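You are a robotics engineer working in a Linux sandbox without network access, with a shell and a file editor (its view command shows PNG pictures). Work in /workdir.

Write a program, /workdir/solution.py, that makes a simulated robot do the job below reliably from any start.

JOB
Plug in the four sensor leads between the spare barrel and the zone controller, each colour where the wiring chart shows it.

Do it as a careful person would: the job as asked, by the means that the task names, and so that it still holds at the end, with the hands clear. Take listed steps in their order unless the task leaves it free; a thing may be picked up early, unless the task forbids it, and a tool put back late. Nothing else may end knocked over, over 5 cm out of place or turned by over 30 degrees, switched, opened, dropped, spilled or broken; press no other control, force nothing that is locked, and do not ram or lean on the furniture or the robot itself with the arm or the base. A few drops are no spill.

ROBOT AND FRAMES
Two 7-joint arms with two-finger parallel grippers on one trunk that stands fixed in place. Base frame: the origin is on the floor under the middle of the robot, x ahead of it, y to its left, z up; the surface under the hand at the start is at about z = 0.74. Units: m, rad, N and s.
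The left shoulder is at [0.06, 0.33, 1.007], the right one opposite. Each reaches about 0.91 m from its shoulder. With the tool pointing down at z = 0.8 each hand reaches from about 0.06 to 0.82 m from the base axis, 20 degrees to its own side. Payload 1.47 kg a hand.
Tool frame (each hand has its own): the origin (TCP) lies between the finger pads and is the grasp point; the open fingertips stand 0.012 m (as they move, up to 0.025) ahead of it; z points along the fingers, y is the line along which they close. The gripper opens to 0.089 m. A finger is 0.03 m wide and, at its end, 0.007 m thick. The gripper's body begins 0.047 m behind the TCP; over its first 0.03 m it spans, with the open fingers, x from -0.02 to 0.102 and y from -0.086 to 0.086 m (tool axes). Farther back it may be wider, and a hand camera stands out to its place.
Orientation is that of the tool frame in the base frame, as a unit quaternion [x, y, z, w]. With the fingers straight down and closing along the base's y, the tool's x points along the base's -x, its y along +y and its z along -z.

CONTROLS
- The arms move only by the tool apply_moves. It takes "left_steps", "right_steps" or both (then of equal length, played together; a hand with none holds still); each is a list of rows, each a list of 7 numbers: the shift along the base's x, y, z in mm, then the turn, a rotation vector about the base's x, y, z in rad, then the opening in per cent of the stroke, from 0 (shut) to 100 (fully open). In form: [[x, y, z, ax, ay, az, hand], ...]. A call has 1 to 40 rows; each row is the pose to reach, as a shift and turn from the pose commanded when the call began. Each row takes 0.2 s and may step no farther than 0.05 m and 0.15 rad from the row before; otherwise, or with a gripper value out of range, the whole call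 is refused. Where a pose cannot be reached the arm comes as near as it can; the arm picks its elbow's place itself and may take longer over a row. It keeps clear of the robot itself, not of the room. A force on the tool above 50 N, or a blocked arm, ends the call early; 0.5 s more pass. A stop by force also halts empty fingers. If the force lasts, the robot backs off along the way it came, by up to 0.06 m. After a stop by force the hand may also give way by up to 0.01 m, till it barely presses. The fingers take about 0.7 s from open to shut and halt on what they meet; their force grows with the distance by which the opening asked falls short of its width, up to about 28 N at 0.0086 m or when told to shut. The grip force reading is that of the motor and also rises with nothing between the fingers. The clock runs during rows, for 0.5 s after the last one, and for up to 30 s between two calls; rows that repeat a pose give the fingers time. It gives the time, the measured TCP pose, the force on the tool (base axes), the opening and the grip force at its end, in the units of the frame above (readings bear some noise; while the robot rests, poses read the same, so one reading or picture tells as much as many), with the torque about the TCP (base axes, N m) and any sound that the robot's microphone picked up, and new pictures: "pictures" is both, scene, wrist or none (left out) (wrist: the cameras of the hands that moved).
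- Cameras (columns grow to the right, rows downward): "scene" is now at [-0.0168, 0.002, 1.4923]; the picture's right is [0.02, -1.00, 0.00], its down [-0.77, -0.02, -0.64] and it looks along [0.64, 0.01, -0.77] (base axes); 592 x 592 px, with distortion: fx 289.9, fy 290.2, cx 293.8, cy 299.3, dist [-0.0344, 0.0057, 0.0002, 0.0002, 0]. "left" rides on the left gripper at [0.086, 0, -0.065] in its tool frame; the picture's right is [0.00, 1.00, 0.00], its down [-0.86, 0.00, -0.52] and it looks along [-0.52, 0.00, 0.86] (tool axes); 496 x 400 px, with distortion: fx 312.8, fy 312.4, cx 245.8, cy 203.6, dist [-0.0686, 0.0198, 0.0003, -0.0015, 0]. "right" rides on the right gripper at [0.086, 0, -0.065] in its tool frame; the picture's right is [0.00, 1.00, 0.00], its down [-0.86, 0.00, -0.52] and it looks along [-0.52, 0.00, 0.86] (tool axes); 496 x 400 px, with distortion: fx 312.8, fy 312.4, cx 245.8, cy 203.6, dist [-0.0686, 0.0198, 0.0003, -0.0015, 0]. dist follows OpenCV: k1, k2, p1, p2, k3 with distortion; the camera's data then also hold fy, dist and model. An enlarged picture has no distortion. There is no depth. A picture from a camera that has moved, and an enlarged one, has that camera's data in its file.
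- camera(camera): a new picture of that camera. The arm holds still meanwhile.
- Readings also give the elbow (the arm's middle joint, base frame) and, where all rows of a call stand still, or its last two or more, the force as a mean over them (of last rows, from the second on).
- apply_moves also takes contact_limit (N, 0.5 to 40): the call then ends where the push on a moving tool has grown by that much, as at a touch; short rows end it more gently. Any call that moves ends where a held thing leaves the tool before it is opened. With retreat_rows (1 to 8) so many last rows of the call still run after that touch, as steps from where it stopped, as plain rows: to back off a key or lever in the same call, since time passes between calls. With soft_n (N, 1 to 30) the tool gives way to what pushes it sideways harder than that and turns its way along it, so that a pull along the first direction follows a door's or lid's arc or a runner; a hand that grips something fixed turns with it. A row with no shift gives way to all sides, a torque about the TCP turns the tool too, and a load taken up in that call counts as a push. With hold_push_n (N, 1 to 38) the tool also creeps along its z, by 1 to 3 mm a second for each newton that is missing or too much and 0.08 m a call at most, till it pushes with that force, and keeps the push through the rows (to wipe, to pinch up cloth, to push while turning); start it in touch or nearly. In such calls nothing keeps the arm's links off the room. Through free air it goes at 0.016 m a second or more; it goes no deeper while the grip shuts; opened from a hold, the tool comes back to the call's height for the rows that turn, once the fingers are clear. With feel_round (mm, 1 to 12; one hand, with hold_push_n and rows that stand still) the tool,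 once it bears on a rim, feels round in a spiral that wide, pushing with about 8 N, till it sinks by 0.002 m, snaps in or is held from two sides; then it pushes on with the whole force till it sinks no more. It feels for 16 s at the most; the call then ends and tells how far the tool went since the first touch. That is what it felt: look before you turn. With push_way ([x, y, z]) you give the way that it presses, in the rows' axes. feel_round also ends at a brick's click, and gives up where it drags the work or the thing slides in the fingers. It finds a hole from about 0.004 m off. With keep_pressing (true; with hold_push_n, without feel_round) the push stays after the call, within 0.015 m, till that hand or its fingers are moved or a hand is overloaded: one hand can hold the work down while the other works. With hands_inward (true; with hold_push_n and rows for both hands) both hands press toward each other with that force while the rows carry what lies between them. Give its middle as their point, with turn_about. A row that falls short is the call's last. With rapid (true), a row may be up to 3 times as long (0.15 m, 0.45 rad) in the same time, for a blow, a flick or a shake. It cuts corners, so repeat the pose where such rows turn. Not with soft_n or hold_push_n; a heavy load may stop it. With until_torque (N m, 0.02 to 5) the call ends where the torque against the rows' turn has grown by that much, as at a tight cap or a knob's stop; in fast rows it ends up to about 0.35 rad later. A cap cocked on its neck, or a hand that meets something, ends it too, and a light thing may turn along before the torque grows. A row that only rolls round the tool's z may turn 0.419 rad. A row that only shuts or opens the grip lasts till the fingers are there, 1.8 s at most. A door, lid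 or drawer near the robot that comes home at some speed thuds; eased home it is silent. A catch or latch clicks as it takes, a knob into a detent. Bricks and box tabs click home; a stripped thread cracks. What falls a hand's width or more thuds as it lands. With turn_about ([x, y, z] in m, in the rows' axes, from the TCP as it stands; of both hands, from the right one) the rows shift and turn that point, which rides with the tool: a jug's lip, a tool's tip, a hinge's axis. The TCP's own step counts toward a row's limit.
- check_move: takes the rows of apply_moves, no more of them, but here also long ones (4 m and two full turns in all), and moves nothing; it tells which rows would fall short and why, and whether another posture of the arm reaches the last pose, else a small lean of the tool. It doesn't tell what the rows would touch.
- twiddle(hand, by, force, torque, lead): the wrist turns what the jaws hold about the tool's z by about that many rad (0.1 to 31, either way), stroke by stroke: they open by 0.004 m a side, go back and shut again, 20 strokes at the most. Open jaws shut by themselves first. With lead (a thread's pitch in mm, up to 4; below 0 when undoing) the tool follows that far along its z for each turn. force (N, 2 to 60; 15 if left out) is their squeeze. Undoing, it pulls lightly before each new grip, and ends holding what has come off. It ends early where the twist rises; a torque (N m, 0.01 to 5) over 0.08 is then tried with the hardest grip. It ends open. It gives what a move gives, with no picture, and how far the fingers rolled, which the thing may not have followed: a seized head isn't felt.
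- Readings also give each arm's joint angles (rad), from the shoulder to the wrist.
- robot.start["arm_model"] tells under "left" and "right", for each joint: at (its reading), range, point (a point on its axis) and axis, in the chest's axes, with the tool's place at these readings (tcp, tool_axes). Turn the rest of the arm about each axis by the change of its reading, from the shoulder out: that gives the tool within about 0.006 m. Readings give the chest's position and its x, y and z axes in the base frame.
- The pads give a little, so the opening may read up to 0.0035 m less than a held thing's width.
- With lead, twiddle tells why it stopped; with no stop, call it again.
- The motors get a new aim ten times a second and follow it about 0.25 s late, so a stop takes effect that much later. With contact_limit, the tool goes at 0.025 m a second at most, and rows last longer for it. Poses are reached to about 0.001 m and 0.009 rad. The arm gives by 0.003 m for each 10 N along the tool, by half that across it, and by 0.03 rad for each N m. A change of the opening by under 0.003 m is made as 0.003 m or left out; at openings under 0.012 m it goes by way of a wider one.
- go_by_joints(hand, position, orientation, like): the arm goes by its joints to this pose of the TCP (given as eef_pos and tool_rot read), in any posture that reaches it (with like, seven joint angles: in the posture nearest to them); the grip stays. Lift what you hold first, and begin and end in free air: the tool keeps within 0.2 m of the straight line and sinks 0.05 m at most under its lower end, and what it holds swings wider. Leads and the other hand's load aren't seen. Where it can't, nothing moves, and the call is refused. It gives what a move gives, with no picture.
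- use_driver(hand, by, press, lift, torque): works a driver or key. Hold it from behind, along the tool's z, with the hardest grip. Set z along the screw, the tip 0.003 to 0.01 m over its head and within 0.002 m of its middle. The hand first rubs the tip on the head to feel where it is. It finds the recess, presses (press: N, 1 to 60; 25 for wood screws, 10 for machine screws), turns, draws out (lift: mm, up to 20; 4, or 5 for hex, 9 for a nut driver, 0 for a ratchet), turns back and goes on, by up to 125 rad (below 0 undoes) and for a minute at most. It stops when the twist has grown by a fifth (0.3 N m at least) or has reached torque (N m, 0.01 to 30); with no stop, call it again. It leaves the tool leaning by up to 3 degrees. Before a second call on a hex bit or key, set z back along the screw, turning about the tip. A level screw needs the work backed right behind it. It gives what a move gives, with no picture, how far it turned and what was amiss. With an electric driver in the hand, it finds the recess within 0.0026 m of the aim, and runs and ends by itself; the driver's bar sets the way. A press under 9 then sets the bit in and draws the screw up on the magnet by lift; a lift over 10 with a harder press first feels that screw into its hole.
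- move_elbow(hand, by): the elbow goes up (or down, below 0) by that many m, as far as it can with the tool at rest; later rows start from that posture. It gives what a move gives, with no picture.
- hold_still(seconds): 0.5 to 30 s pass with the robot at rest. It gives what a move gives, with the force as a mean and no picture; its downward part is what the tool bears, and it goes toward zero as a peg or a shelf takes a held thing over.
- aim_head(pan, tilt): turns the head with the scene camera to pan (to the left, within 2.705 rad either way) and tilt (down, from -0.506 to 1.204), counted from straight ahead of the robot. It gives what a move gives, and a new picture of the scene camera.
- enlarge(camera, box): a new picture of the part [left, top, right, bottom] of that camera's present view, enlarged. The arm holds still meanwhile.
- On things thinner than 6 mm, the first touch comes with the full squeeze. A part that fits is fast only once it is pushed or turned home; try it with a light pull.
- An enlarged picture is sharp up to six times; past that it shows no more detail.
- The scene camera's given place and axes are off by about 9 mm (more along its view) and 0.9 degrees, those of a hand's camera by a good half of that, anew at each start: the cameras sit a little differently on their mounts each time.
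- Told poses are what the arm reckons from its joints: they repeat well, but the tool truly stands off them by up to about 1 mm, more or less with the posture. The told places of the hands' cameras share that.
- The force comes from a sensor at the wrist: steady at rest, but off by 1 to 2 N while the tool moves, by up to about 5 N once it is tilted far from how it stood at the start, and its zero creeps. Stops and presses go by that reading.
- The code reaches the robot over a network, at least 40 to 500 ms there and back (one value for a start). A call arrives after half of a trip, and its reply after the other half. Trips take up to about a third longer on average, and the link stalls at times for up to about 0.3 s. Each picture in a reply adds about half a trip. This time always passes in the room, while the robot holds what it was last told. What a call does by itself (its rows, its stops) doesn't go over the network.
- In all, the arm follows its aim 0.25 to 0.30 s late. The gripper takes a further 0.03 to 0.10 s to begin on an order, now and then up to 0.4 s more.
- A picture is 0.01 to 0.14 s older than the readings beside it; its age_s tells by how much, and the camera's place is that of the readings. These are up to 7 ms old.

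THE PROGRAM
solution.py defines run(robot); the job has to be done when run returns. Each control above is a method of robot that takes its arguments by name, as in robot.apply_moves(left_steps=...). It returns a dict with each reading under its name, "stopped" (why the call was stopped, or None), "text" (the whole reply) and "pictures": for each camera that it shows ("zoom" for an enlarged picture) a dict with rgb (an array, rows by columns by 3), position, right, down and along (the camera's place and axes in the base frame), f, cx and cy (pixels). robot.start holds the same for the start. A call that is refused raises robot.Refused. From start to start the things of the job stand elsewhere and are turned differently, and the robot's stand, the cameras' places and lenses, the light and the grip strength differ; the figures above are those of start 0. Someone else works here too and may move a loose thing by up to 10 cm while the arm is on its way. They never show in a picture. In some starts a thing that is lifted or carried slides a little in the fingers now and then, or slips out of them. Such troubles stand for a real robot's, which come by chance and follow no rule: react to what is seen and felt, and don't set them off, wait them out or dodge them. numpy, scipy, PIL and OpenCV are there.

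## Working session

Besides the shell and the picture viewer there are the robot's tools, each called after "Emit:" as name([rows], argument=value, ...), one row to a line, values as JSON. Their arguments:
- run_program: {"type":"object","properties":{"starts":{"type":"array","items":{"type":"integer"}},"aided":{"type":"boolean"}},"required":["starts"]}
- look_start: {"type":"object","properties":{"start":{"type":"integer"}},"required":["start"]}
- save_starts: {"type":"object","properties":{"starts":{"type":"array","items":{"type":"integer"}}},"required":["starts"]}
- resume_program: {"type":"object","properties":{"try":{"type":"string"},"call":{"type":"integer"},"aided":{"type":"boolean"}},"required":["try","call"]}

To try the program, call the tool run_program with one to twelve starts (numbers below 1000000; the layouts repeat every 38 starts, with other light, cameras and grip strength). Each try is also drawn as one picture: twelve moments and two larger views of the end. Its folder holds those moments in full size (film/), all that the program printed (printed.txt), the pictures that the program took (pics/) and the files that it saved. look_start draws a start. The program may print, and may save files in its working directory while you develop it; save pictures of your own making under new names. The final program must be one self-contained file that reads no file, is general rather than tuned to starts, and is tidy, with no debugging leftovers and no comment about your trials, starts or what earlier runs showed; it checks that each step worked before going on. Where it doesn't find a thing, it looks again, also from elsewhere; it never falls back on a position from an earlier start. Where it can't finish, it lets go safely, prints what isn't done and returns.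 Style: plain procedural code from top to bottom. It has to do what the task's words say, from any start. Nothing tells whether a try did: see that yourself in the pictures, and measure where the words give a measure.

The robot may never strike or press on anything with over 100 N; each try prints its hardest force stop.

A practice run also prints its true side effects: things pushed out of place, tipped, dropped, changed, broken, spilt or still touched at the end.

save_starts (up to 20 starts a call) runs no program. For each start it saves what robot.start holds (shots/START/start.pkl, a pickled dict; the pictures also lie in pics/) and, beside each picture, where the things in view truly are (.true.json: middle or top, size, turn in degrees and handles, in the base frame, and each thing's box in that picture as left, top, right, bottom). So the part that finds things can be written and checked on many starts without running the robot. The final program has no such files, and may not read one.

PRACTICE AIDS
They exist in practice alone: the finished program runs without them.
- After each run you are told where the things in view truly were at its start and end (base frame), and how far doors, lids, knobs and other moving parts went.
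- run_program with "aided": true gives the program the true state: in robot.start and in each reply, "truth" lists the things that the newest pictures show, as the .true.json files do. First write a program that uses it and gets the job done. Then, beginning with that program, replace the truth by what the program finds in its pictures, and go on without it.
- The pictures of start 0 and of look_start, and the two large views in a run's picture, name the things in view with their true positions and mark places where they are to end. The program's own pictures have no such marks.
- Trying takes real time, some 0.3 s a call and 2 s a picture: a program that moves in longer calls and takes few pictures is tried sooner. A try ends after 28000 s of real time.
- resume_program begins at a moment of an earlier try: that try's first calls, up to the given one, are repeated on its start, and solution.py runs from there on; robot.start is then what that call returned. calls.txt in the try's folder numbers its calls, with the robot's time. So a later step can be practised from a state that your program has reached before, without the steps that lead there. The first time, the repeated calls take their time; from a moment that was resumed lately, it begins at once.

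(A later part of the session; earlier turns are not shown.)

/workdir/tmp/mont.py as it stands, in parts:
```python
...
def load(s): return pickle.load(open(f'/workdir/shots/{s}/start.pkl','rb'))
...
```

```bash
cd /workdir; cat > tmp/tile.py <<'E'
import cv2,sys,numpy as np
out=sys.argv[1]; nc=int(sys.argv[2]); fs=sys.argv[3:]
ims=[cv2.imread(f) for f in fs]
H=max(i.shape[0] for i in ims); W=max(i.shape[1] for i in ims)
nr=(len(ims)+nc-1)//nc
M=np.zeros((nr*H,nc*W,3),np.uint8)
for k,(i,f) in enumerate(zip(ims,fs)):
    r,c=divmod(k,nc); M[r*H:r*H+i.shape[0],c*W:c*W+i.shape[1]]=i
    cv2.putText(M,f.split('/')[-1][:-4],(c*W+3,r*H+14),0,0.5,(0,255,255),1)
cv2.imwrite(out,M)
E
cd runs/004_start0/pics; python3 /workdir/tmp/tile.py /workdir/tmp/a.png 2 002_zoom.png 003_zoom.png 004_zoom.png 005_zoom.png;  python3 /workdir/tmp/tile.py /workdir/tmp/b.png 3 006_left.png 008_right.png 010_right.png 007_zoom.png 009_zoom.png 011_zoom.png
```

```text
(no output)
```

View /workdir/tmp/a.png

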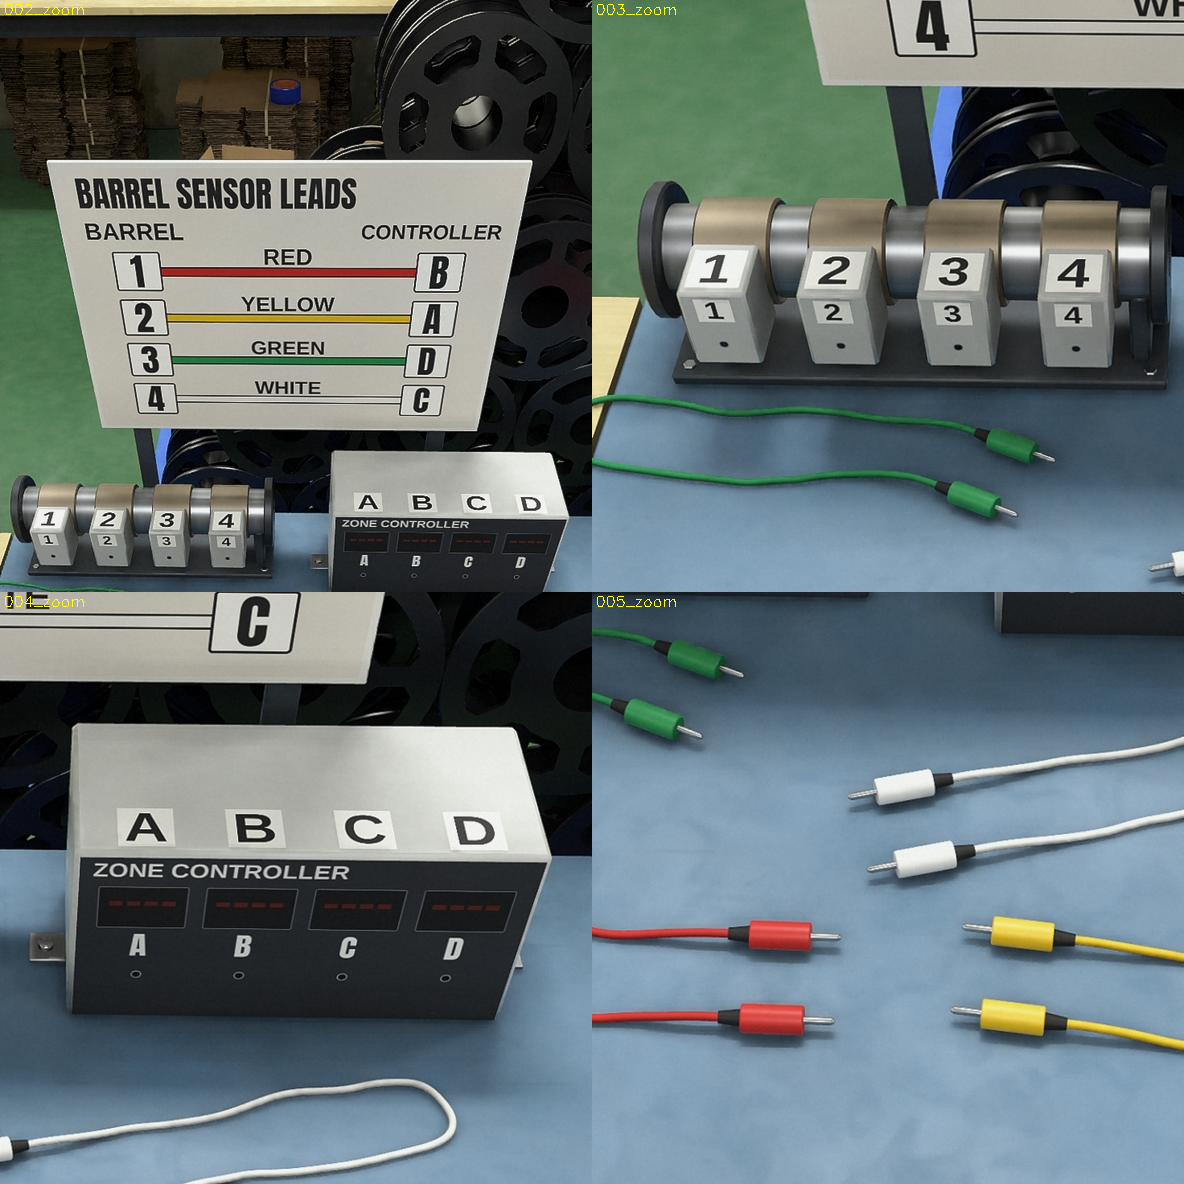

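View /workdir/tmp/b.png

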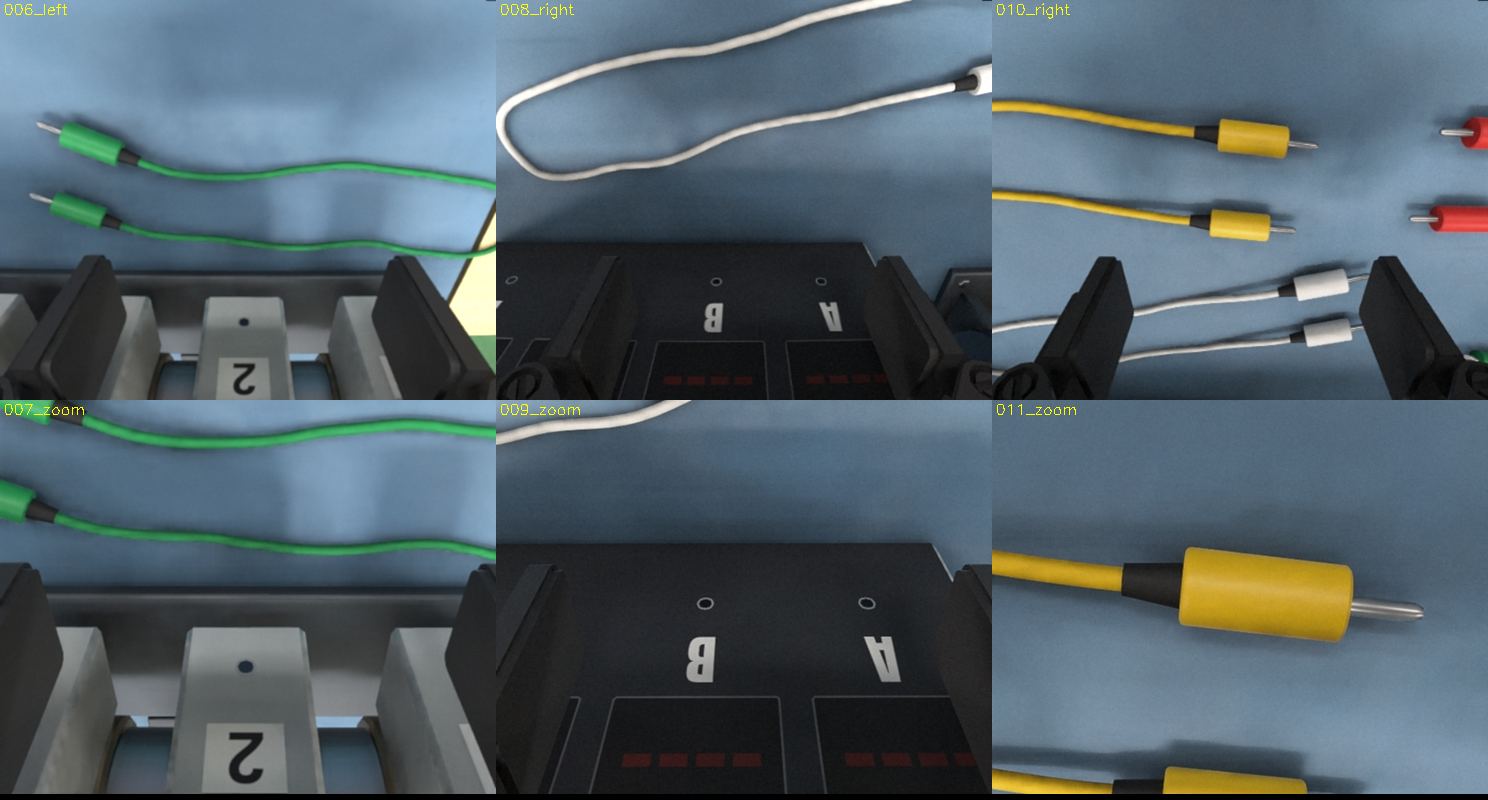

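```bash
cd /workdir; cat > tmp/stats.py <<'E'
import pickle, json, numpy as np
for s in range(38):
    d=pickle.load(open(f'/workdir/shots/{s}/start.pkl','rb'))
    T={}
    for c in ('scene','left','right'):
        for t in json.load(open(f'/workdir/shots/{s}/pics/000_{c}.true.json'))['things']:
            T[(t['name'],tuple(t['centre']))]=t
    pl=[t for t in T.values() if 'plug' in t['name']]
    print(s,d['chest position'][2],'f',[round(d['pictures'][c]['f']) for c in ('scene','left','right')],d['pictures']['scene']['position'].round(2),' '.join(f"{t['name'][0]}{t['centre'][0]:.2f},{t['centre'][1]:.2f},{t['centre'][2]:.3f}{'' if t.get('tilt')==90 else '/'+str(t.get('tilt'))}" for t in pl), set(t['name'] for t in T.values() if 'sensor' not in t['name']) or '')
E
python3 tmp/stats.py
```

```text
0 1.0072 f [290, 313, 313] [-0.02  0.    1.49] r0.42,0.08,0.746 r0.47,0.08,0.746 y0.43,-0.03,0.746 y0.47,-0.03,0.746 g0.59,0.15,0.746 g0.64,0.13,0.746 w0.51,0.01,0.746 w0.56,0.03,0.746 
1 1.0071 f [273, 313, 313] [-0.02 -0.    1.48] r0.32,-0.00,0.746 r0.36,0.01,0.746 y0.34,-0.16,0.746 y0.39,-0.16,0.746 g0.45,0.06,0.746 g0.49,0.08,0.746 w0.55,-0.20,0.746 w0.59,-0.18,0.746 {'red scrap tray'}
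2 1.007 f [267, 313, 313] [-0.02 -0.01  1.49] r0.38,0.13,0.746 r0.42,0.11,0.746 y0.38,-0.16,0.746 y0.42,-0.15,0.746 g0.44,0.01,0.746 g0.48,0.02,0.746 w0.49,-0.20,0.746 w0.53,-0.17,0.746 {'red scrap tray'}
3 1.007 f [246, 313, 313] [-0.02  0.01  1.48] r0.38,0.19,0.746 r0.42,0.20,0.746 y0.37,-0.07,0.746 y0.40,-0.10,0.746 g0.51,0.17,0.746 g0.55,0.16,0.746 w0.50,-0.04,0.746 w0.54,-0.04,0.746 {'red scrap tray'}
4 1.007 f [280, 313, 313] [-0.02 -0.    1.49] r0.42,0.10,0.746 r0.47,0.08,0.747/88 y0.39,-0.12,0.746 y0.43,-0.10,0.746 g0.57,0.08,0.746 g0.60,0.11,0.746 w0.53,-0.07,0.746 w0.57,-0.06,0.746 
5 1.0069 f [253, 313, 313] [-0.01 -0.    1.5 ] r0.38,0.06,0.746 r0.42,0.06,0.746 y0.39,-0.04,0.746 y0.43,-0.05,0.746 g0.53,0.12,0.746 g0.58,0.11,0.746 w0.61,-0.03,0.746 w0.65,-0.04,0.746 
6 1.0068 f [268, 313, 313] [-0.03  0.02  1.48] r0.34,0.26,0.746 r0.37,0.25,0.746 y0.34,-0.03,0.746 y0.38,-0.03,0.746 g0.48,0.15,0.746 g0.52,0.16,0.746 w0.40,0.11,0.746 w0.44,0.08,0.746 
7 1.0069 f [300, 313, 313] [-0.03 -0.01  1.48] r0.26,0.04,0.746 r0.30,0.05,0.746 y0.27,-0.08,0.746 y0.31,-0.07,0.746 g0.45,-0.10,0.746 g0.49,-0.12,0.746 w0.35,-0.16,0.747/89 w0.40,-0.17,0.746 {'empty spool', 'red scrap tray'}
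8 1.007 f [305, 313, 313] [-0.02  0.01  1.49] r0.32,0.16,0.746 r0.36,0.17,0.746 y0.29,-0.03,0.746 y0.33,-0.03,0.746 g0.46,0.17,0.746 g0.49,0.19,0.746 w0.42,0.04,0.746 w0.46,0.03,0.746 
9 1.007 f [284, 313, 313] [-0.02  0.01  1.49] r0.36,0.05,0.746 r0.41,0.06,0.746 y0.34,-0.03,0.746 y0.39,-0.03,0.746 g0.52,0.11,0.746 g0.56,0.11,0.746 w0.57,0.01,0.746 w0.59,0.01,0.746 
10 1.007 f [245, 313, 313] [-0.02  0.    1.49] r0.37,0.05,0.746 r0.41,0.06,0.746 y0.39,-0.05,0.746 y0.43,-0.05,0.746 g0.49,0.11,0.746 g0.53,0.08,0.746 w0.57,-0.13,0.746 w0.61,-0.11,0.746 {'red scrap tray'}
11 1.007 f [275, 313, 313] [-0.03  0.01  1.47] r0.30,0.09,0.746 r0.35,0.10,0.746 y0.28,-0.15,0.746 y0.32,-0.13,0.746 g0.40,0.05,0.746 g0.44,0.03,0.746 w0.51,-0.02,0.746 w0.54,0.01,0.746 
12 1.0069 f [311, 313, 313] [-0.03  0.    1.48] r0.21,0.07,0.746 r0.26,0.06,0.746 y0.23,-0.08,0.746 y0.27,-0.06,0.746 g0.36,0.08,0.746 g0.41,0.09,0.746 w0.45,-0.10,0.746 w0.49,-0.11,0.746 {'empty spool', 'red scrap tray'}
13 1.007 f [253, 313, 313] [-0.03  0.    1.48] r0.28,0.05,0.746 r0.33,0.06,0.746 y0.32,-0.06,0.746 y0.36,-0.07,0.746 g0.40,0.04,0.746 g0.44,0.04,0.746 w0.44,-0.13,0.746 w0.49,-0.14,0.746 {'red scrap tray'}
14 1.0068 f [271, 313, 313] [-0.03  0.01  1.48] r0.29,0.13,0.746 r0.34,0.11,0.746 y0.33,0.01,0.746 y0.37,0.00,0.746 g0.47,0.18,0.746 g0.51,0.17,0.746 w0.47,0.04,0.746 w0.51,0.02,0.746 {'red scrap tray'}
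15 1.007 f [250, 313, 313] [-0.01 -0.    1.5 ] r0.30,0.09,0.746 r0.34,0.08,0.746 y0.33,-0.16,0.746 y0.37,-0.14,0.746 g0.47,0.09,0.746 g0.51,0.09,0.746 w0.52,-0.01,0.746 w0.56,0.01,0.746 
16 1.007 f [254, 313, 313] [-0.01  0.    1.5 ] r0.39,0.14,0.746 r0.44,0.11,0.747/88 y0.41,-0.13,0.746 y0.45,-0.11,0.746 g0.41,0.03,0.746 g0.46,0.02,0.746 w0.58,0.05,0.746 w0.63,0.04,0.746 {'red scrap tray'}
17 1.0068 f [323, 313, 313] [-0.03 -0.    1.48] r0.26,0.13,0.746 r0.30,0.12,0.747/89 y0.23,-0.12,0.747/88 y0.28,-0.11,0.747/89 g0.38,0.13,0.746 g0.41,0.14,0.746 w0.36,0.05,0.746 w0.40,0.03,0.746 
18 1.0071 f [263, 313, 313] [-0.02 -0.01  1.49] r0.32,0.05,0.746 r0.36,0.04,0.746 y0.32,-0.17,0.746 y0.36,-0.15,0.746 g0.46,0.04,0.746 g0.51,0.02,0.746 w0.50,-0.17,0.746 w0.54,-0.15,0.746 
19 1.007 f [321, 313, 313] [-0.03  0.    1.48] r0.25,0.06,0.746 r0.29,0.05,0.746 y0.24,-0.03,0.746 y0.29,-0.04,0.746 g0.43,0.16,0.746 g0.47,0.14,0.746 w0.35,-0.10,0.746 w0.39,-0.09,0.746 
20 1.0071 f [252, 313, 313] [-0.02 -0.01  1.48] r0.33,0.03,0.746 r0.37,0.05,0.746 y0.30,-0.13,0.746 y0.35,-0.14,0.746 g0.46,0.00,0.746 g0.50,-0.02,0.746 w0.46,-0.24,0.746 w0.50,-0.21,0.746 
21 1.0073 f [287, 313, 313] [-0.02  0.02  1.49] r0.42,0.16,0.746 r0.46,0.18,0.746 y0.37,0.01,0.746 y0.40,0.01,0.746 g0.55,0.21,0.746 g0.59,0.22,0.746 w0.52,0.10,0.746 w0.56,0.08,0.746 {'red scrap tray'}
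22 1.0071 f [279, 313, 313] [-0.02 -0.    1.49] r0.48,0.15,0.746 r0.53,0.14,0.746 y0.38,-0.08,0.746 y0.41,-0.06,0.746 g0.60,-0.01,0.746 g0.64,0.00,0.746 w0.55,-0.18,0.746 w0.59,-0.18,0.746 {'red scrap tray'}
23 1.0069 f [287, 313, 313] [-0.03 -0.01  1.47] r0.24,-0.00,0.747 r0.28,0.01,0.747 y0.27,-0.21,0.746 y0.31,-0.22,0.746 g0.33,-0.02,0.746 g0.38,-0.03,0.746 w0.38,-0.19,0.746 w0.42,-0.20,0.746 {'red scrap tray'}
24 1.007 f [284, 313, 313] [-0.03  0.    1.48] r0.27,0.13,0.746 r0.30,0.12,0.747/89 y0.28,-0.10,0.746 y0.32,-0.09,0.746 g0.47,-0.01,0.746 g0.51,0.01,0.746 w0.34,-0.01,0.746 w0.38,-0.03,0.746 {'empty spool', 'red scrap tray'}
25 1.007 f [245, 313, 313] [-0.02  0.01  1.49] r0.43,0.19,0.746 r0.47,0.20,0.746 y0.38,-0.07,0.747/89 y0.41,-0.05,0.746 g0.59,0.19,0.746 g0.63,0.20,0.746 w0.47,0.00,0.746 w0.51,-0.03,0.746 
26 1.0071 f [309, 313, 313] [-0.03  0.    1.48] r0.29,0.06,0.746 r0.33,0.08,0.746 y0.32,-0.09,0.746 y0.36,-0.08,0.746 g0.50,-0.00,0.746 g0.55,0.01,0.746 w0.44,-0.10,0.746 w0.48,-0.09,0.746 {'red scrap tray'}
27 1.007 f [258, 313, 313] [-0.02 -0.    1.48] r0.32,0.04,0.746 r0.36,0.06,0.746 y0.37,-0.08,0.746 y0.41,-0.07,0.746 g0.53,-0.07,0.746 g0.57,-0.07,0.746 w0.52,-0.17,0.746 w0.56,-0.16,0.746 {'red scrap tray'}
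28 1.0071 f [242, 313, 313] [-0.02 -0.01  1.49] r0.41,0.05,0.746 r0.46,0.05,0.746 y0.36,-0.05,0.746 y0.41,-0.04,0.746 g0.61,-0.03,0.746 g0.66,-0.03,0.746 w0.48,-0.06,0.746 w0.52,-0.03,0.746 {'red scrap tray'}
29 1.007 f [309, 313, 313] [-0.02  0.01  1.49] r0.40,0.17,0.746 r0.44,0.19,0.746 y0.38,-0.02,0.746 y0.42,-0.00,0.746 g0.59,-0.00,0.746 g0.63,-0.01,0.746 w0.50,-0.05,0.747/89 w0.53,-0.08,0.747/89 {'red scrap tray'}
30 1.0072 f [286, 313, 313] [-0.02 -0.    1.49] r0.32,0.03,0.746 r0.36,0.02,0.746 y0.33,-0.06,0.746 y0.37,-0.06,0.746 g0.56,-0.09,0.746 g0.59,-0.06,0.746 w0.47,-0.04,0.746 w0.51,-0.02,0.746 
31 1.0071 f [284, 313, 313] [-0.02  0.01  1.49] r0.34,0.14,0.746 r0.39,0.13,0.746 y0.38,-0.10,0.746 y0.43,-0.11,0.746 g0.53,0.13,0.746 g0.58,0.12,0.746 w0.43,-0.01,0.746 w0.47,0.01,0.746 
32 1.0068 f [282, 313, 313] [-0.02  0.    1.49] r0.41,0.13,0.746 r0.45,0.15,0.746 y0.43,-0.05,0.746 y0.47,-0.05,0.746 g0.56,0.09,0.746 g0.59,0.11,0.746 w0.55,-0.10,0.746 w0.59,-0.11,0.746 
33 1.0069 f [321, 313, 313] [-0.03 -0.01  1.48] r0.32,0.03,0.746 r0.36,0.05,0.746 y0.33,-0.14,0.746 y0.37,-0.15,0.746 g0.51,-0.04,0.746 g0.55,-0.03,0.746 w0.43,-0.21,0.746 w0.48,-0.20,0.746 {'empty spool', 'brass die', 'red scrap tray'}
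34 1.0071 f [296, 313, 313] [-0.02  0.01  1.49] r0.42,0.09,0.746 r0.46,0.10,0.746 y0.40,-0.05,0.746 y0.44,-0.03,0.746 g0.55,0.15,0.746 g0.59,0.16,0.746 w0.58,-0.03,0.746 w0.62,-0.01,0.746 {'red scrap tray'}
35 1.0069 f [270, 313, 313] [-0.03 -0.    1.48] r0.30,0.07,0.746 r0.34,0.08,0.746 y0.33,-0.13,0.746 y0.38,-0.12,0.746 g0.48,0.06,0.746 g0.52,0.05,0.746 w0.46,-0.15,0.746 w0.50,-0.17,0.746 
36 1.0069 f [283, 313, 313] [-0.02 -0.01  1.49] r0.37,0.00,0.746 r0.41,0.02,0.746 y0.37,-0.24,0.746 y0.41,-0.23,0.746 g0.54,0.04,0.746 g0.58,0.03,0.746 w0.52,-0.09,0.746 w0.56,-0.10,0.746 
37 1.0069 f [271, 313, 313] [-0.03 -0.01  1.48] r0.31,0.04,0.746 r0.35,0.05,0.746 y0.31,-0.18,0.746 y0.35,-0.20,0.746 g0.50,-0.07,0.746 g0.54,-0.05,0.746 w0.40,-0.21,0.746 w0.44,-0.23,0.746 {'red scrap tray'}
```

```bash
cd /workdir; cat > tmp/tri.py <<'E'
import json, numpy as np
def ray(f,u,v):
    c=json.load(open(f)); d=np.array(c['along'])+np.array(c['right'])*(u-c['cx'])/c['f']+np.array(c['down'])*(v-c['cy'])/c['f']
    return np.array(c['position']),d/np.linalg.norm(d)
def tri(rs):
    A=sum(np.eye(3)-np.outer(d,d) for o,d in rs); b=sum((np.eye(3)-np.outer(d,d))@o for o,d in rs)
    return np.linalg.solve(A,b)
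def pl(r,ax,val):
    o,d=r; return o+d*(val-o[ax])/d[ax]
if __name__=='__main__':
    P='runs/004_start0/pics/'
    r=ray(P+'009_zoom.json',705-496,543-400); b=pl(r,2,0.74); print('ctrl bottom',b)
    for u,v in((705,603),(867,603),(705,696)): print(pl(ray(P+'009_zoom.json',u-496,v-400),0,b[0]))
    b=pl(ray(P+'004_zoom.json',240,1015-592),2,0.74); print(b, pl(ray(P+'004_zoom.json',70,1013-592),2,0.74),pl(ray(P+'004_zoom.json',497,1018-592),2,0.74))
    for u,v in((136,974),(238,975),(342,977),(445,978),(80,857),(550,862)): print(pl(ray(P+'004_zoom.json',u,v-592),0,b[0]))
    print('barrel')
    print(pl(ray(P+'007_zoom.json',245,587-400),2,0.74))
    for u,v in((724,345),(841,346),(958,348),(1075,349),(830,287),(830,363)): print(pl(ray(P+'003_zoom.json',u-592,v),0,b[0]))
    print(pl(ray(P+'007_zoom.json',245,666-400),0,0.71))
    for u,v in((47,160),(533,160),(100,428),(477,431)): print(pl(ray(P+'002_zoom.json',u,v),0,0.86))
E
python3 tmp/tri.py
```

```text
ctrl bottom [ 0.65541288 -0.11599084  0.74      ]
[ 0.65541288 -0.11360367  0.77349078]
[ 0.65541288 -0.0570854   0.77343447]
[ 0.65541288 -0.11103105  0.80958318]
[ 0.65382318 -0.14546069  0.74      ] [ 0.65305581 -0.04529914  0.74      ] [ 0.65499888 -0.2965021   0.74      ]
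[ 0.65382318 -0.08160546  0.77382979]
[ 0.65382318 -0.14003868  0.77445775]
[ 0.65382318 -0.1995904   0.77427413]
[ 0.65382318 -0.25830179  0.77491447]
[ 0.65382318 -0.04467832  0.86457377]
[ 0.65382318 -0.29414263  0.86643177]
barrel
[0.68124886 0.22779909 0.74      ]
[0.65382318 0.27510852 0.79568103]
[0.65382318 0.20829301 0.7964784 ]
[0.65382318 0.14178023 0.79645909]
[0.65382318 0.07536567 0.79725302]
[0.65382318 0.20733074 0.84267799]
[0.65382318 0.21676925 0.7823065 ]
[0.71       0.22782799 0.75849731]
[0.86       0.25027303 1.14421293]
[ 0.86       -0.22635472  1.14861234]
[0.86       0.25020631 0.81975172]
[ 0.86       -0.230517    0.82365494]
```

```bash
cd /workdir; cat > tmp/kin.py <<'E'
import pickle, numpy as np
from scipy.spatial.transform import Rotation as Rot
from scipy.optimize import least_squares
S=pickle.load(open('/workdir/shots/0/start.pkl','rb'))
AM=S['arm_model']; CH=np.array(S['chest position'])
def fk(h,q):
    m=AM[h]; R=np.eye(3); t=np.zeros(3); pts=[]
    for i in range(7):
        a=np.array(m['axis'][i]); a=a/np.linalg.norm(a); p=np.array(m['point'][i])
        pts.append(R@p+t+CH)
        Ri=Rot.from_rotvec(a*(q[i]-m['at'][i])).as_matrix()
        t=t+R@(p-Ri@p); R=R@Ri
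    return R@np.array(m['tcp'])+t+CH, R@np.array(m['tool_axes']).T, pts
def Rt(yaw): return (Rot.from_euler('z',yaw)*Rot.from_quat([0,1,0,0])).as_matrix()
def ik(h,p,R,q0):
    rg=np.array(AM[h]['range'])
    def f(q):
        P,RR,_=fk(h,q); return np.r_[P-p,0.2*Rot.from_matrix(RR@R.T).as_rotvec(),0.0005*(q-q0)]
    r=least_squares(f,np.clip(q0,rg[:,0]+.02,rg[:,1]-.02),bounds=(rg[:,0]+.01,rg[:,1]-.01))
    return r.x,np.linalg.norm(r.fun[:6])
if __name__=='__main__':
    for h in ('left','right'):
        q=np.array(AM[h]['at']); P,R,pts=fk(h,q); print(h,P,np.round(pts,3))
        print([round(np.linalg.norm(np.array(pts[i+1])-pts[i]),4) for i in range(6)])
        sy=0.33 if h=='left' else -0.33
        for r in np.arange(0.66,0.76,0.01):
            print(round(r,2),[round(ik(h,np.array([0.06+r*np.cos(.5),sy-np.sign(sy)*r*np.sin(.5),z]),Rt(np.sign(sy)*0.5),q)[1],4) for z in (0.765,0.8,0.86,0.92)])
    print(fk('left',[2.485,-0.798,-2.101,1.751,-0.782,1.068,-2.48])[0],fk('right',[1.201,0.445,-0.593,2.068,0.368,0.731,-2.768])[0])
E
python3 tmp/kin.py
```

```text
left [0.3527 0.1719 1.15  ] [[0.06  0.33  1.007]
 [0.06  0.33  1.007]
 [0.005 0.466 1.261]
 [0.042 0.437 1.284]
 [0.297 0.224 1.397]
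 [0.297 0.224 1.397]
 [0.353 0.172 1.3  ]]
[np.float64(0.0), np.float64(0.293), np.float64(0.0525), np.float64(0.3511), np.float64(0.0), np.float64(0.1232)]
0.66 [np.float64(0.0), np.float64(0.0), np.float64(0.0), np.float64(0.0)]
0.67 [np.float64(0.0), np.float64(0.0), np.float64(0.0), np.float64(0.0)]
0.68 [np.float64(0.0), np.float64(0.0), np.float64(0.0), np.float64(0.0)]
0.69 [np.float64(0.0), np.float64(0.0), np.float64(0.0), np.float64(0.0)]
0.7 [np.float64(0.0), np.float64(0.0), np.float64(0.0), np.float64(0.0)]
0.71 [np.float64(0.0), np.float64(0.0), np.float64(0.0), np.float64(0.0031)]
0.72 [np.float64(0.0), np.float64(0.0), np.float64(0.0018), np.float64(0.0091)]
0.73 [np.float64(0.0033), np.float64(0.0041), np.float64(0.0079), np.float64(0.015)]
0.74 [np.float64(0.0097), np.float64(0.0103), np.float64(0.0141), np.float64(0.021)]
0.75 [np.float64(0.016), np.float64(0.0166), np.float64(0.0202), np.float64(0.027)]
right [ 0.3727 -0.1204  1.1055] [[ 0.06  -0.33   1.007]
 [ 0.06  -0.33   1.007]
 [ 0.003 -0.414  1.282]
 [ 0.042 -0.384  1.299]
 [ 0.314 -0.169  1.352]
 [ 0.314 -0.169  1.352]
 [ 0.373 -0.12   1.255]]
[np.float64(0.0), np.float64(0.293), np.float64(0.0524), np.float64(0.3512), np.float64(0.0), np.float64(0.1232)]
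0.66 [np.float64(0.0), np.float64(0.0), np.float64(0.0), np.float64(0.0)]
0.67 [np.float64(0.0), np.float64(0.0), np.float64(0.0), np.float64(0.0)]
0.68 [np.float64(0.0), np.float64(0.0), np.float64(0.0), np.float64(0.0)]
0.69 [np.float64(0.0), np.float64(0.0), np.float64(0.0), np.float64(0.0)]
0.7 [np.float64(0.0), np.float64(0.0), np.float64(0.0), np.float64(0.0)]
0.71 [np.float64(0.0), np.float64(0.0), np.float64(0.0), np.float64(0.003)]
0.72 [np.float64(0.0), np.float64(0.0), np.float64(0.0017), np.float64(0.0089)]
0.73 [np.float64(0.0032), np.float64(0.0039), np.float64(0.0078), np.float64(0.0149)]
0.74 [np.float64(0.0095), np.float64(0.0102), np.float64(0.0139), np.float64(0.0209)]
0.75 [np.float64(0.0159), np.float64(0.0164), np.float64(0.0201), np.float64(0.0269)]
[0.61979103 0.22915477 0.82932384] [ 0.47064167 -0.02903248  0.79954102]
```

```bash
cd /workdir; cat > tmp/lib0.py <<'E'
import numpy as np, cv2, time, pickle
from scipy.spatial.transform import Rotation as Rot
DOWN=Rot.from_quat([0,1,0,0])
def Y(deg,pitch=0,roll=0): return Rot.from_euler('z',np.radians(deg))*Rot.from_euler('y',np.radians(pitch))*Rot.from_euler('x',np.radians(roll))*DOWN
S={}; G={'left':100,'right':100}
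def pose(h): return np.array(S[h+'_eef_pos']),Rot.from_quat(S[h+'_tool_rot'])
def rows_to(h,p1,R1,g,step=0.035,n=None):
    p0,R0=pose(h)
    if R1 is None: R1=R0
    d=np.array(p1)-np.array(p0); rv=(R1*R0.inv()).as_rotvec()
    n=n or int(max(np.linalg.norm(d)/step,np.linalg.norm(rv)/0.12,0))+1
    return [[*(d*1000*(i+1)/n),*(rv*(i+1)/n),g] for i in range(n)]
def show(h,tag=''):
    print(tag,'t',S['time'],h,S[h+'_eef_pos'],np.round((pose(h)[1]*DOWN.inv()).as_euler('ZYX',degrees=True),1),'F',S[h+'_contact_force'],'T',S[h+'_ft_torque'],'o',S[h+'_opening'],S[h+'_gripper_force'],'q',S[h+'_joint angles'],S['stopped'])
def call(robot,h,rows,tag='',**k):
    r=robot.apply_moves(**{h+'_steps':rows},**k); S.update(r); show(h,tag)
    extra=[l for l in r['text'].split('\n') if not l.startswith(('left','right','time','chest','head'))]
    if extra: print('   ',extra)
    return r
def go(robot,h,p,R=None,g=None,step=0.035,tag='',hold=0,**k):
    if g is not None: G[h]=g
    rows=rows_to(h,p,R,G[h],step); rows+= [rows[-1]]*hold
    return call(robot,h,rows,tag,**k)
def grip(robot,h,g,n=1,**k):
    G[h]=g; return call(robot,h,[[0,0,0,0,0,0,g]]*n,'grip',**k)
def truth(r,name=''):
    for t in r.get('truth',[]) if isinstance(r.get('truth'),list) else r.get('truth',{}).get('things',[]):
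        if 'plug' in t['name'] and name in t['name']: print('     ',t['name'],t['centre'],t.get('yaw'),t.get('tilt'),t.get('foot_top_z'))
E
cat tmp/lib0.py - > solution.py <<'E'
def run(robot):
    S.update(robot.start)
    go(robot,'left',[0.35,0.42,1.0],Y(0))
    h='right'
    go(robot,h,[0.48,-0.12,0.85],Y(0),g=0)
    for g in (0,14,28,45):
        go(robot,h,[0.49,-0.12,0.775],Y(0),g=g,hold=3)
        go(robot,h,[0.49,-0.12,0.745],Y(0),step=0.001,contact_limit=2,tag='touch')
        S.update(robot.hold_still(seconds=0.5)); show(h,'still')
    go(robot,h,[0.49,-0.12,0.85],Y(0),g=32)
    r=go(robot,h,[0.469,0.084,0.83],Y(-90),pictures='wrist'); truth(r,'red')
    r=go(robot,h,[0.469,0.084,0.78],Y(-90),pictures='wrist')
    r=go(robot,h,[0.469,0.084,0.767],Y(-90),pictures='wrist',contact_limit=3,step=0.003)
    r=grip(robot,h,0,pictures='wrist'); truth(r,'red')
    robot.enlarge(camera=h,box=[170,190,330,350])
    r=go(robot,h,[0.469,0.084,0.83],Y(-90),pictures='both'); truth(r,'red')
    robot.enlarge(camera=h,box=[170,190,330,350])
    r=go(robot,h,[0.56,-0.113,0.83],Y(0),pictures='both',step=0.02); truth(r,'red')
    r=go(robot,h,[0.60,-0.113,0.793],Y(0),pictures='both'); truth(r,'red')
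    robot.enlarge(camera=h,box=[170,220,330,380])
E
```

```text
(no output)
```

Emit:
run_program(starts=[0], aided=true)

```text
start 0: the program ran to its end; ended at 48 s after 25 calls; force stops 0; side effects: sensor lead red b is still touched; picture: runs/005_start0/film.png
truly, at the start (base frame, m): red sensor lead middle [0.45, 0.225, 0.743]; red sensor plug middle [0.425, 0.077, 0.746], turned 120.0 degrees; red sensor plug middle [0.469, 0.076, 0.746], turned 176.0 degrees; yellow sensor lead middle [0.432, -0.174, 0.743]; yellow sensor plug middle [0.428, -0.025, 0.746], turned 169.0 degrees; yellow sensor plug middle [0.472, -0.03, 0.746], turned 168.0 degrees; green sensor lead middle [0.64, 0.283, 0.743]; green sensor plug middle [0.595, 0.148, 0.746], turned 117.0 degrees; green sensor plug middle [0.635, 0.131, 0.746], turned 68.0 degrees; white sensor lead middle [0.569, -0.123, 0.743]; white sensor plug middle [0.512, 0.015, 0.746], turned -177.0 degrees; white sensor plug middle [0.555, 0.026, 0.746], turned 30.0 degrees
truly, at the end (base frame, m): red sensor lead middle [0.532, 0.026, 0.751]; red sensor plug middle [0.367, 0.038, 0.747], turned 121.0 degrees; red sensor plug middle [0.608, -0.113, 0.773], turned 161.0 degrees; yellow sensor lead middle [0.432, -0.174, 0.743]; yellow sensor plug middle [0.428, -0.025, 0.746], turned 169.0 degrees; yellow sensor plug middle [0.472, -0.03, 0.746], turned 168.0 degrees; green sensor lead middle [0.64, 0.283, 0.743]; green sensor plug middle [0.595, 0.148, 0.746], turned 117.0 degrees; green sensor plug middle [0.635, 0.131, 0.746], turned 68.0 degrees; white sensor lead middle [0.569, -0.123, 0.743]; white sensor plug middle [0.512, 0.015, 0.746], turned -177.0 degrees;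 white sensor plug middle [0.555, 0.026, 0.747], turned 31.0 degrees; red scrap tray middle [0.475, -0.432, 0.755], turned -90.0 degrees; empty spool middle [0.948, -0.169, 0.791], turned -90.0 degrees; empty spool middle [0.948, 0.03, 0.791], turned -90.0 degrees; red tape gun middle [0.539, 0.662, 0.769], turned 5.0 degrees
on the tool changed by as much as was asked; the commanded pose now lies on the row's line, as far along as the tool got
    ["stopped in row 13 (right hand): the force on the tool changed by as much as was asked; the commanded pose now lies on the row's line, as far along as the tool got"]
still t 29.7 right [0.49, -0.12, 0.7641] [-0.1 -0.  -0.1] F [-0.2, 0.0, 0.1] T [-0.01, -0.03, 0.01] o 0.04 0.1 q [0.81, 0.398, -0.349, 2.206, 0.246, 0.572, -2.861] None
 t 31.2 right [0.4902, -0.1198, 0.8503] [-0.1 -0.1  0. ] F [-0.1, 0.2, 0.2] T [-0.03, -0.03, 0.0] o 0.028 0.1 q [0.836, 0.201, -0.391, 2.171, 0.106, 0.785, -2.763] None
 t 34.8 right [0.4688, 0.0843, 0.8297] [-90.1  -0.1  -0.1] F [-0.4, -0.2, -0.1] T [0.01, -0.07, 0.0] o 0.028 0.1 q [1.208, 0.585, -0.494, 1.721, 0.337, 0.923, -0.991] None
      red sensor plug [0.425, 0.077, 0.746] 120.0 90 [0.74, 0.753]
      red sensor plug [0.469, 0.076, 0.746] 176.0 90 [0.74, 0.753]
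 t 36.1 right [0.4688, 0.0834, 0.7798] [-89.8   0.   -0.2] F [-0.3, 0.1, 0.0] T [-0.03, -0.05, 0.0] o 0.028 0.2 q [1.173, 0.665, -0.443, 1.744, 0.374, 0.82, -1.021] None
 t 38.0 right [0.469, 0.0842, 0.7669] [-89.8   0.   -0.2] F [-0.3, 0.0, 0.1] T [-0.01, -0.05, 0.0] o 0.028 0.2 q [1.164, 0.689, -0.431, 1.742, 0.384, 0.798, -1.025] None
grip t 39.5 right [0.4685, 0.0841, 0.7674] [-89.8   0.2   0.1] F [-0.7, 0.1, 0.2] T [0.0, -0.08, 0.0] o 0.0129 27.7 q [1.166, 0.684, -0.431, 1.751, 0.384, 0.787, -1.025] None
      red sensor plug [0.425, 0.077, 0.746] 120.0 90 [0.74, 0.753]
      red sensor plug [0.468, 0.077, 0.747] 52.0 90 [0.74, 0.753]
 t 41.1 right [0.469, 0.0836, 0.8291] [-89.8   0.2   0. ] F [-0.1, 0.0, -0.3] T [0.0, -0.02, 0.0] o 0.0129 28.4 q [1.21, 0.581, -0.496, 1.73, 0.339, 0.913, -0.997] None
      red sensor plug [0.425, 0.077, 0.747] 177.0 90 [0.74, 0.753]
      red sensor plug [0.469, 0.076, 0.808] 53.0 90 [0.802, 0.815]
 t 45.5 right [0.5604, -0.1126, 0.8301] [-0.3  0.   0. ] F [-0.4, 0.0, -0.3] T [0.0, -0.07, -0.01] o 0.0129 28.1 q [0.67, 0.431, -0.286, 1.904, 0.161, 0.829, -2.833] None
      red sensor plug [0.375, 0.039, 0.747] 132.0 90 [0.739, 0.754]
      red sensor plug [0.568, -0.113, 0.809] 149.0 91 [0.802, 0.816]
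 t 47.1 right [0.6, -0.113, 0.7934] [ 0.  -0.2  0. ] F [-0.2, 0.1, -0.3] T [-0.01, -0.04, 0.0] o 0.0129 28.0 q [0.628, 0.604, -0.283, 1.752, 0.218, 0.813, -2.901] None
      red sensor plug [0.367, 0.038, 0.747] 121.0 90 [0.739, 0.754]
      red sensor plug [0.608, -0.113, 0.773] 162.0 91 [0.766, 0.779]
```

```bash
cd /workdir; d=$(ls -d runs/* | tail -1); cat $d/printed.txt; ls $d/pics | grep png
```

```text
 t 2.5 left [0.3496, 0.4202, 1.0002] [ 0.   0.  -0.1] F [-0.1, 0.0, 0.1] T [-0.01, -0.01, 0.0] o 0.0888 0.2 q [0.874, -1.014, -0.817, 2.428, -0.665, 1.552, -2.765] None
 t 4.9 right [0.4808, -0.12, 0.8502] [-0.1  0.2 -0.2] F [-0.2, -0.1, 0.0] T [0.02, -0.05, 0.0] o 0.0 23.1 q [0.871, 0.182, -0.415, 2.197, 0.101, 0.785, -2.751] None
 t 6.9 right [0.489, -0.1198, 0.7746] [-0.  -0.2  0.2] F [-0.2, -0.1, 0.0] T [0.02, -0.04, 0.0] o 0.0 22.5 q [0.843, 0.372, -0.382, 2.211, 0.25, 0.592, -2.866] None
touch t 10.2 right [0.4896, -0.1197, 0.7643] [-0.  -0.2  0.2] F [-0.2, -0.2, 0.3] T [0.02, -0.03, 0.0] o 0.0 23.0 q [0.829, 0.398, -0.367, 2.21, 0.265, 0.569, -2.878] stopped in row 13 (right hand): the force on the tool changed by as much as was asked; the commanded pose now lies on the row's line, as far along as the tool got
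    ["stopped in row 13 (right hand): the force on the tool changed by as much as was asked; the commanded pose now lies on the row's line, as far along as the tool got"]
still t 11.4 right [0.4896, -0.1198, 0.7643] [-0.  -0.2  0.2] F [-0.1, -0.1, 0.0] T [0.02, -0.02, -0.01] o 0.0 23.1 q [0.829, 0.398, -0.367, 2.21, 0.265, 0.569, -2.878] None
 t 13.0 right [0.4904, -0.1204, 0.7746] [ 0.1 -0.1 -0.3] F [0.0, -0.1, -0.1] T [0.01, 0.0, 0.0] o 0.012 0.0 q [0.84, 0.377, -0.382, 2.204, 0.234, 0.599, -2.855] None
touch t 16.1 right [0.4901, -0.1197, 0.7654] [ 0.1 -0.   0.1] F [-0.2, -0.3, 0.3] T [0.02, -0.02, 0.0] o 0.012 0.0 q [0.822, 0.398, -0.361, 2.204, 0.258, 0.576, -2.875] stopped in row 12 (right hand): the force on the tool changed by as much as was asked; the commanded pose now lies on the row's line, as far along as the tool got
    ["stopped in row 12 (right hand): the force on the tool changed by as much as was asked; the commanded pose now lies on the row's line, as far along as the tool got"]
still t 17.4 right [0.4901, -0.1204, 0.765] [ 0.1 -0.1  0.2] F [-0.2, 0.0, 0.3] T [0.01, -0.03, 0.01] o 0.012 0.1 q [0.82, 0.396, -0.361, 2.208, 0.258, 0.574, -2.875] None
 t 19.0 right [0.4903, -0.1201, 0.7748] [ 0.1  0.5 -0.3] F [-0.2, -0.1, 0.1] T [0.01, -0.03, 0.0] o 0.0249 0.0 q [0.829, 0.379, -0.372, 2.196, 0.232, 0.614, -2.854] None
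touch t 22.2 right [0.4904, -0.1193, 0.7652] [ 0.1 -0.   0.1] F [-0.2, 0.2, 0.3] T [-0.03, -0.07, 0.01] o 0.0249 0.0 q [0.815, 0.398, -0.354, 2.204, 0.251, 0.576, -2.869] stopped in row 13 (right hand): the force on the tool changed by as much as was asked; the commanded pose now lies on the row's line, as far along as the tool got
    ["stopped in row 13 (right hand): the force on the tool changed by as much as was asked; the commanded pose now lies on the row's line, as far along as the tool got"]
still t 23.5 right [0.4904, -0.1194, 0.7652] [ 0.1 -0.   0.1] F [-0.5, 0.1, 0.0] T [-0.03, -0.07, 0.01] o 0.0249 0.0 q [0.815, 0.398, -0.354, 2.204, 0.253, 0.576, -2.871] None
 t 25.1 right [0.4894, -0.1207, 0.7747] [ 0.1 -0.   0.1] F [0.0, 0.1, -0.1] T [-0.02, -0.01, 0.0] o 0.04 0.1 q [0.819, 0.37, -0.363, 2.21, 0.234, 0.597, -2.859] None
touch t 28.4 right [0.49, -0.12, 0.7641] [-0.1 -0.  -0.1] F [-0.2, 0.0, 0.5] T [0.0, -0.03, 0.01] o 0.04 0.1 q [0.81, 0.398, -0.349, 2.206, 0.246, 0.574, -2.861] stopped in row 13 (right hand): the force on the tool changed by as much as was asked; the commanded pose now lies on the row's line, as far along as the tool got
    ["stopped in row 13 (right hand): the force on the tool changed by as much as was asked; the commanded pose now lies on the row's line, as far along as the tool got"]
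still t 29.7 right [0.49, -0.12, 0.7641] [-0.1 -0.  -0.1] F [-0.2, 0.0, 0.1] T [-0.01, -0.03, 0.01] o 0.04 0.1 q [0.81, 0.398, -0.349, 2.206, 0.246, 0.572, -2.861] None
 t 31.2 right [0.4902, -0.1198, 0.8503] [-0.1 -0.1  0. ] F [-0.1, 0.2, 0.2] T [-0.03, -0.03, 0.0] o 0.028 0.1 q [0.836, 0.201, -0.391, 2.171, 0.106, 0.785, -2.763] None
 t 34.8 right [0.4688, 0.0843, 0.8297] [-90.1  -0.1  -0.1] F [-0.4, -0.2, -0.1] T [0.01, -0.07, 0.0] o 0.028 0.1 q [1.208, 0.585, -0.494, 1.721, 0.337, 0.923, -0.991] None
      red sensor plug [0.425, 0.077, 0.746] 120.0 90 [0.74, 0.753]
      red sensor plug [0.469, 0.076, 0.746] 176.0 90 [0.74, 0.753]
 t 36.1 right [0.4688, 0.0834, 0.7798] [-89.8   0.   -0.2] F [-0.3, 0.1, 0.0] T [-0.03, -0.05, 0.0] o 0.028 0.2 q [1.173, 0.665, -0.443, 1.744, 0.374, 0.82, -1.021] None
 t 38.0 right [0.469, 0.0842, 0.7669] [-89.8   0.   -0.2] F [-0.3, 0.0, 0.1] T [-0.01, -0.05, 0.0] o 0.028 0.2 q [1.164, 0.689, -0.431, 1.742, 0.384, 0.798, -1.025] None
grip t 39.5 right [0.4685, 0.0841, 0.7674] [-89.8   0.2   0.1] F [-0.7, 0.1, 0.2] T [0.0, -0.08, 0.0] o 0.0129 27.7 q [1.166, 0.684, -0.431, 1.751, 0.384, 0.787, -1.025] None
      red sensor plug [0.425, 0.077, 0.746] 120.0 90 [0.74, 0.753]
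      red sensor plug [0.468, 0.077, 0.747] 52.0 90 [0.74, 0.753]
 t 41.1 right [0.469, 0.0836, 0.8291] [-89.8   0.2   0. ] F [-0.1, 0.0, -0.3] T [0.0, -0.02, 0.0] o 0.0129 28.4 q [1.21, 0.581, -0.496, 1.73, 0.339, 0.913, -0.997] None
      red sensor plug [0.425, 0.077, 0.747] 177.0 90 [0.74, 0.753]
      red sensor plug [0.469, 0.076, 0.808] 53.0 90 [0.802, 0.815]
 t 45.5 right [0.5604, -0.1126, 0.8301] [-0.3  0.   0. ] F [-0.4, 0.0, -0.3] T [0.0, -0.07, -0.01] o 0.0129 28.1 q [0.67, 0.431, -0.286, 1.904, 0.161, 0.829, -2.833] None
      red sensor plug [0.375, 0.039, 0.747] 132.0 90 [0.739, 0.754]
      red sensor plug [0.568, -0.113, 0.809] 149.0 91 [0.802, 0.816]
 t 47.1 right [0.6, -0.113, 0.7934] [ 0.  -0.2  0. ] F [-0.2, 0.1, -0.3] T [-0.01, -0.04, 0.0] o 0.0129 28.0 q [0.628, 0.604, -0.283, 1.752, 0.218, 0.813, -2.901] None
      red sensor plug [0.367, 0.038, 0.747] 121.0 90 [0.739, 0.754]
      red sensor plug [0.608, -0.113, 0.773] 162.0 91 [0.766, 0.779]
000_left.png
000_right.png
000_scene.png
021_right.png
022_right.png
023_right.png
025_right.png
026_zoom.png
027_right.png
027_scene.png
028_zoom.png
029_right.png
029_scene.png
030_right.png
030_scene.png
031_zoom.png
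```

```bash
cd /workdir/runs/005_start0/pics; python3 /workdir/tmp/tile.py /workdir/tmp/a.png 3 021_right.png 022_right.png 023_right.png 025_right.png 026_zoom.png 027_right.png 028_zoom.png 030_right.png 031_zoom.png
```

```text
(no output)
```

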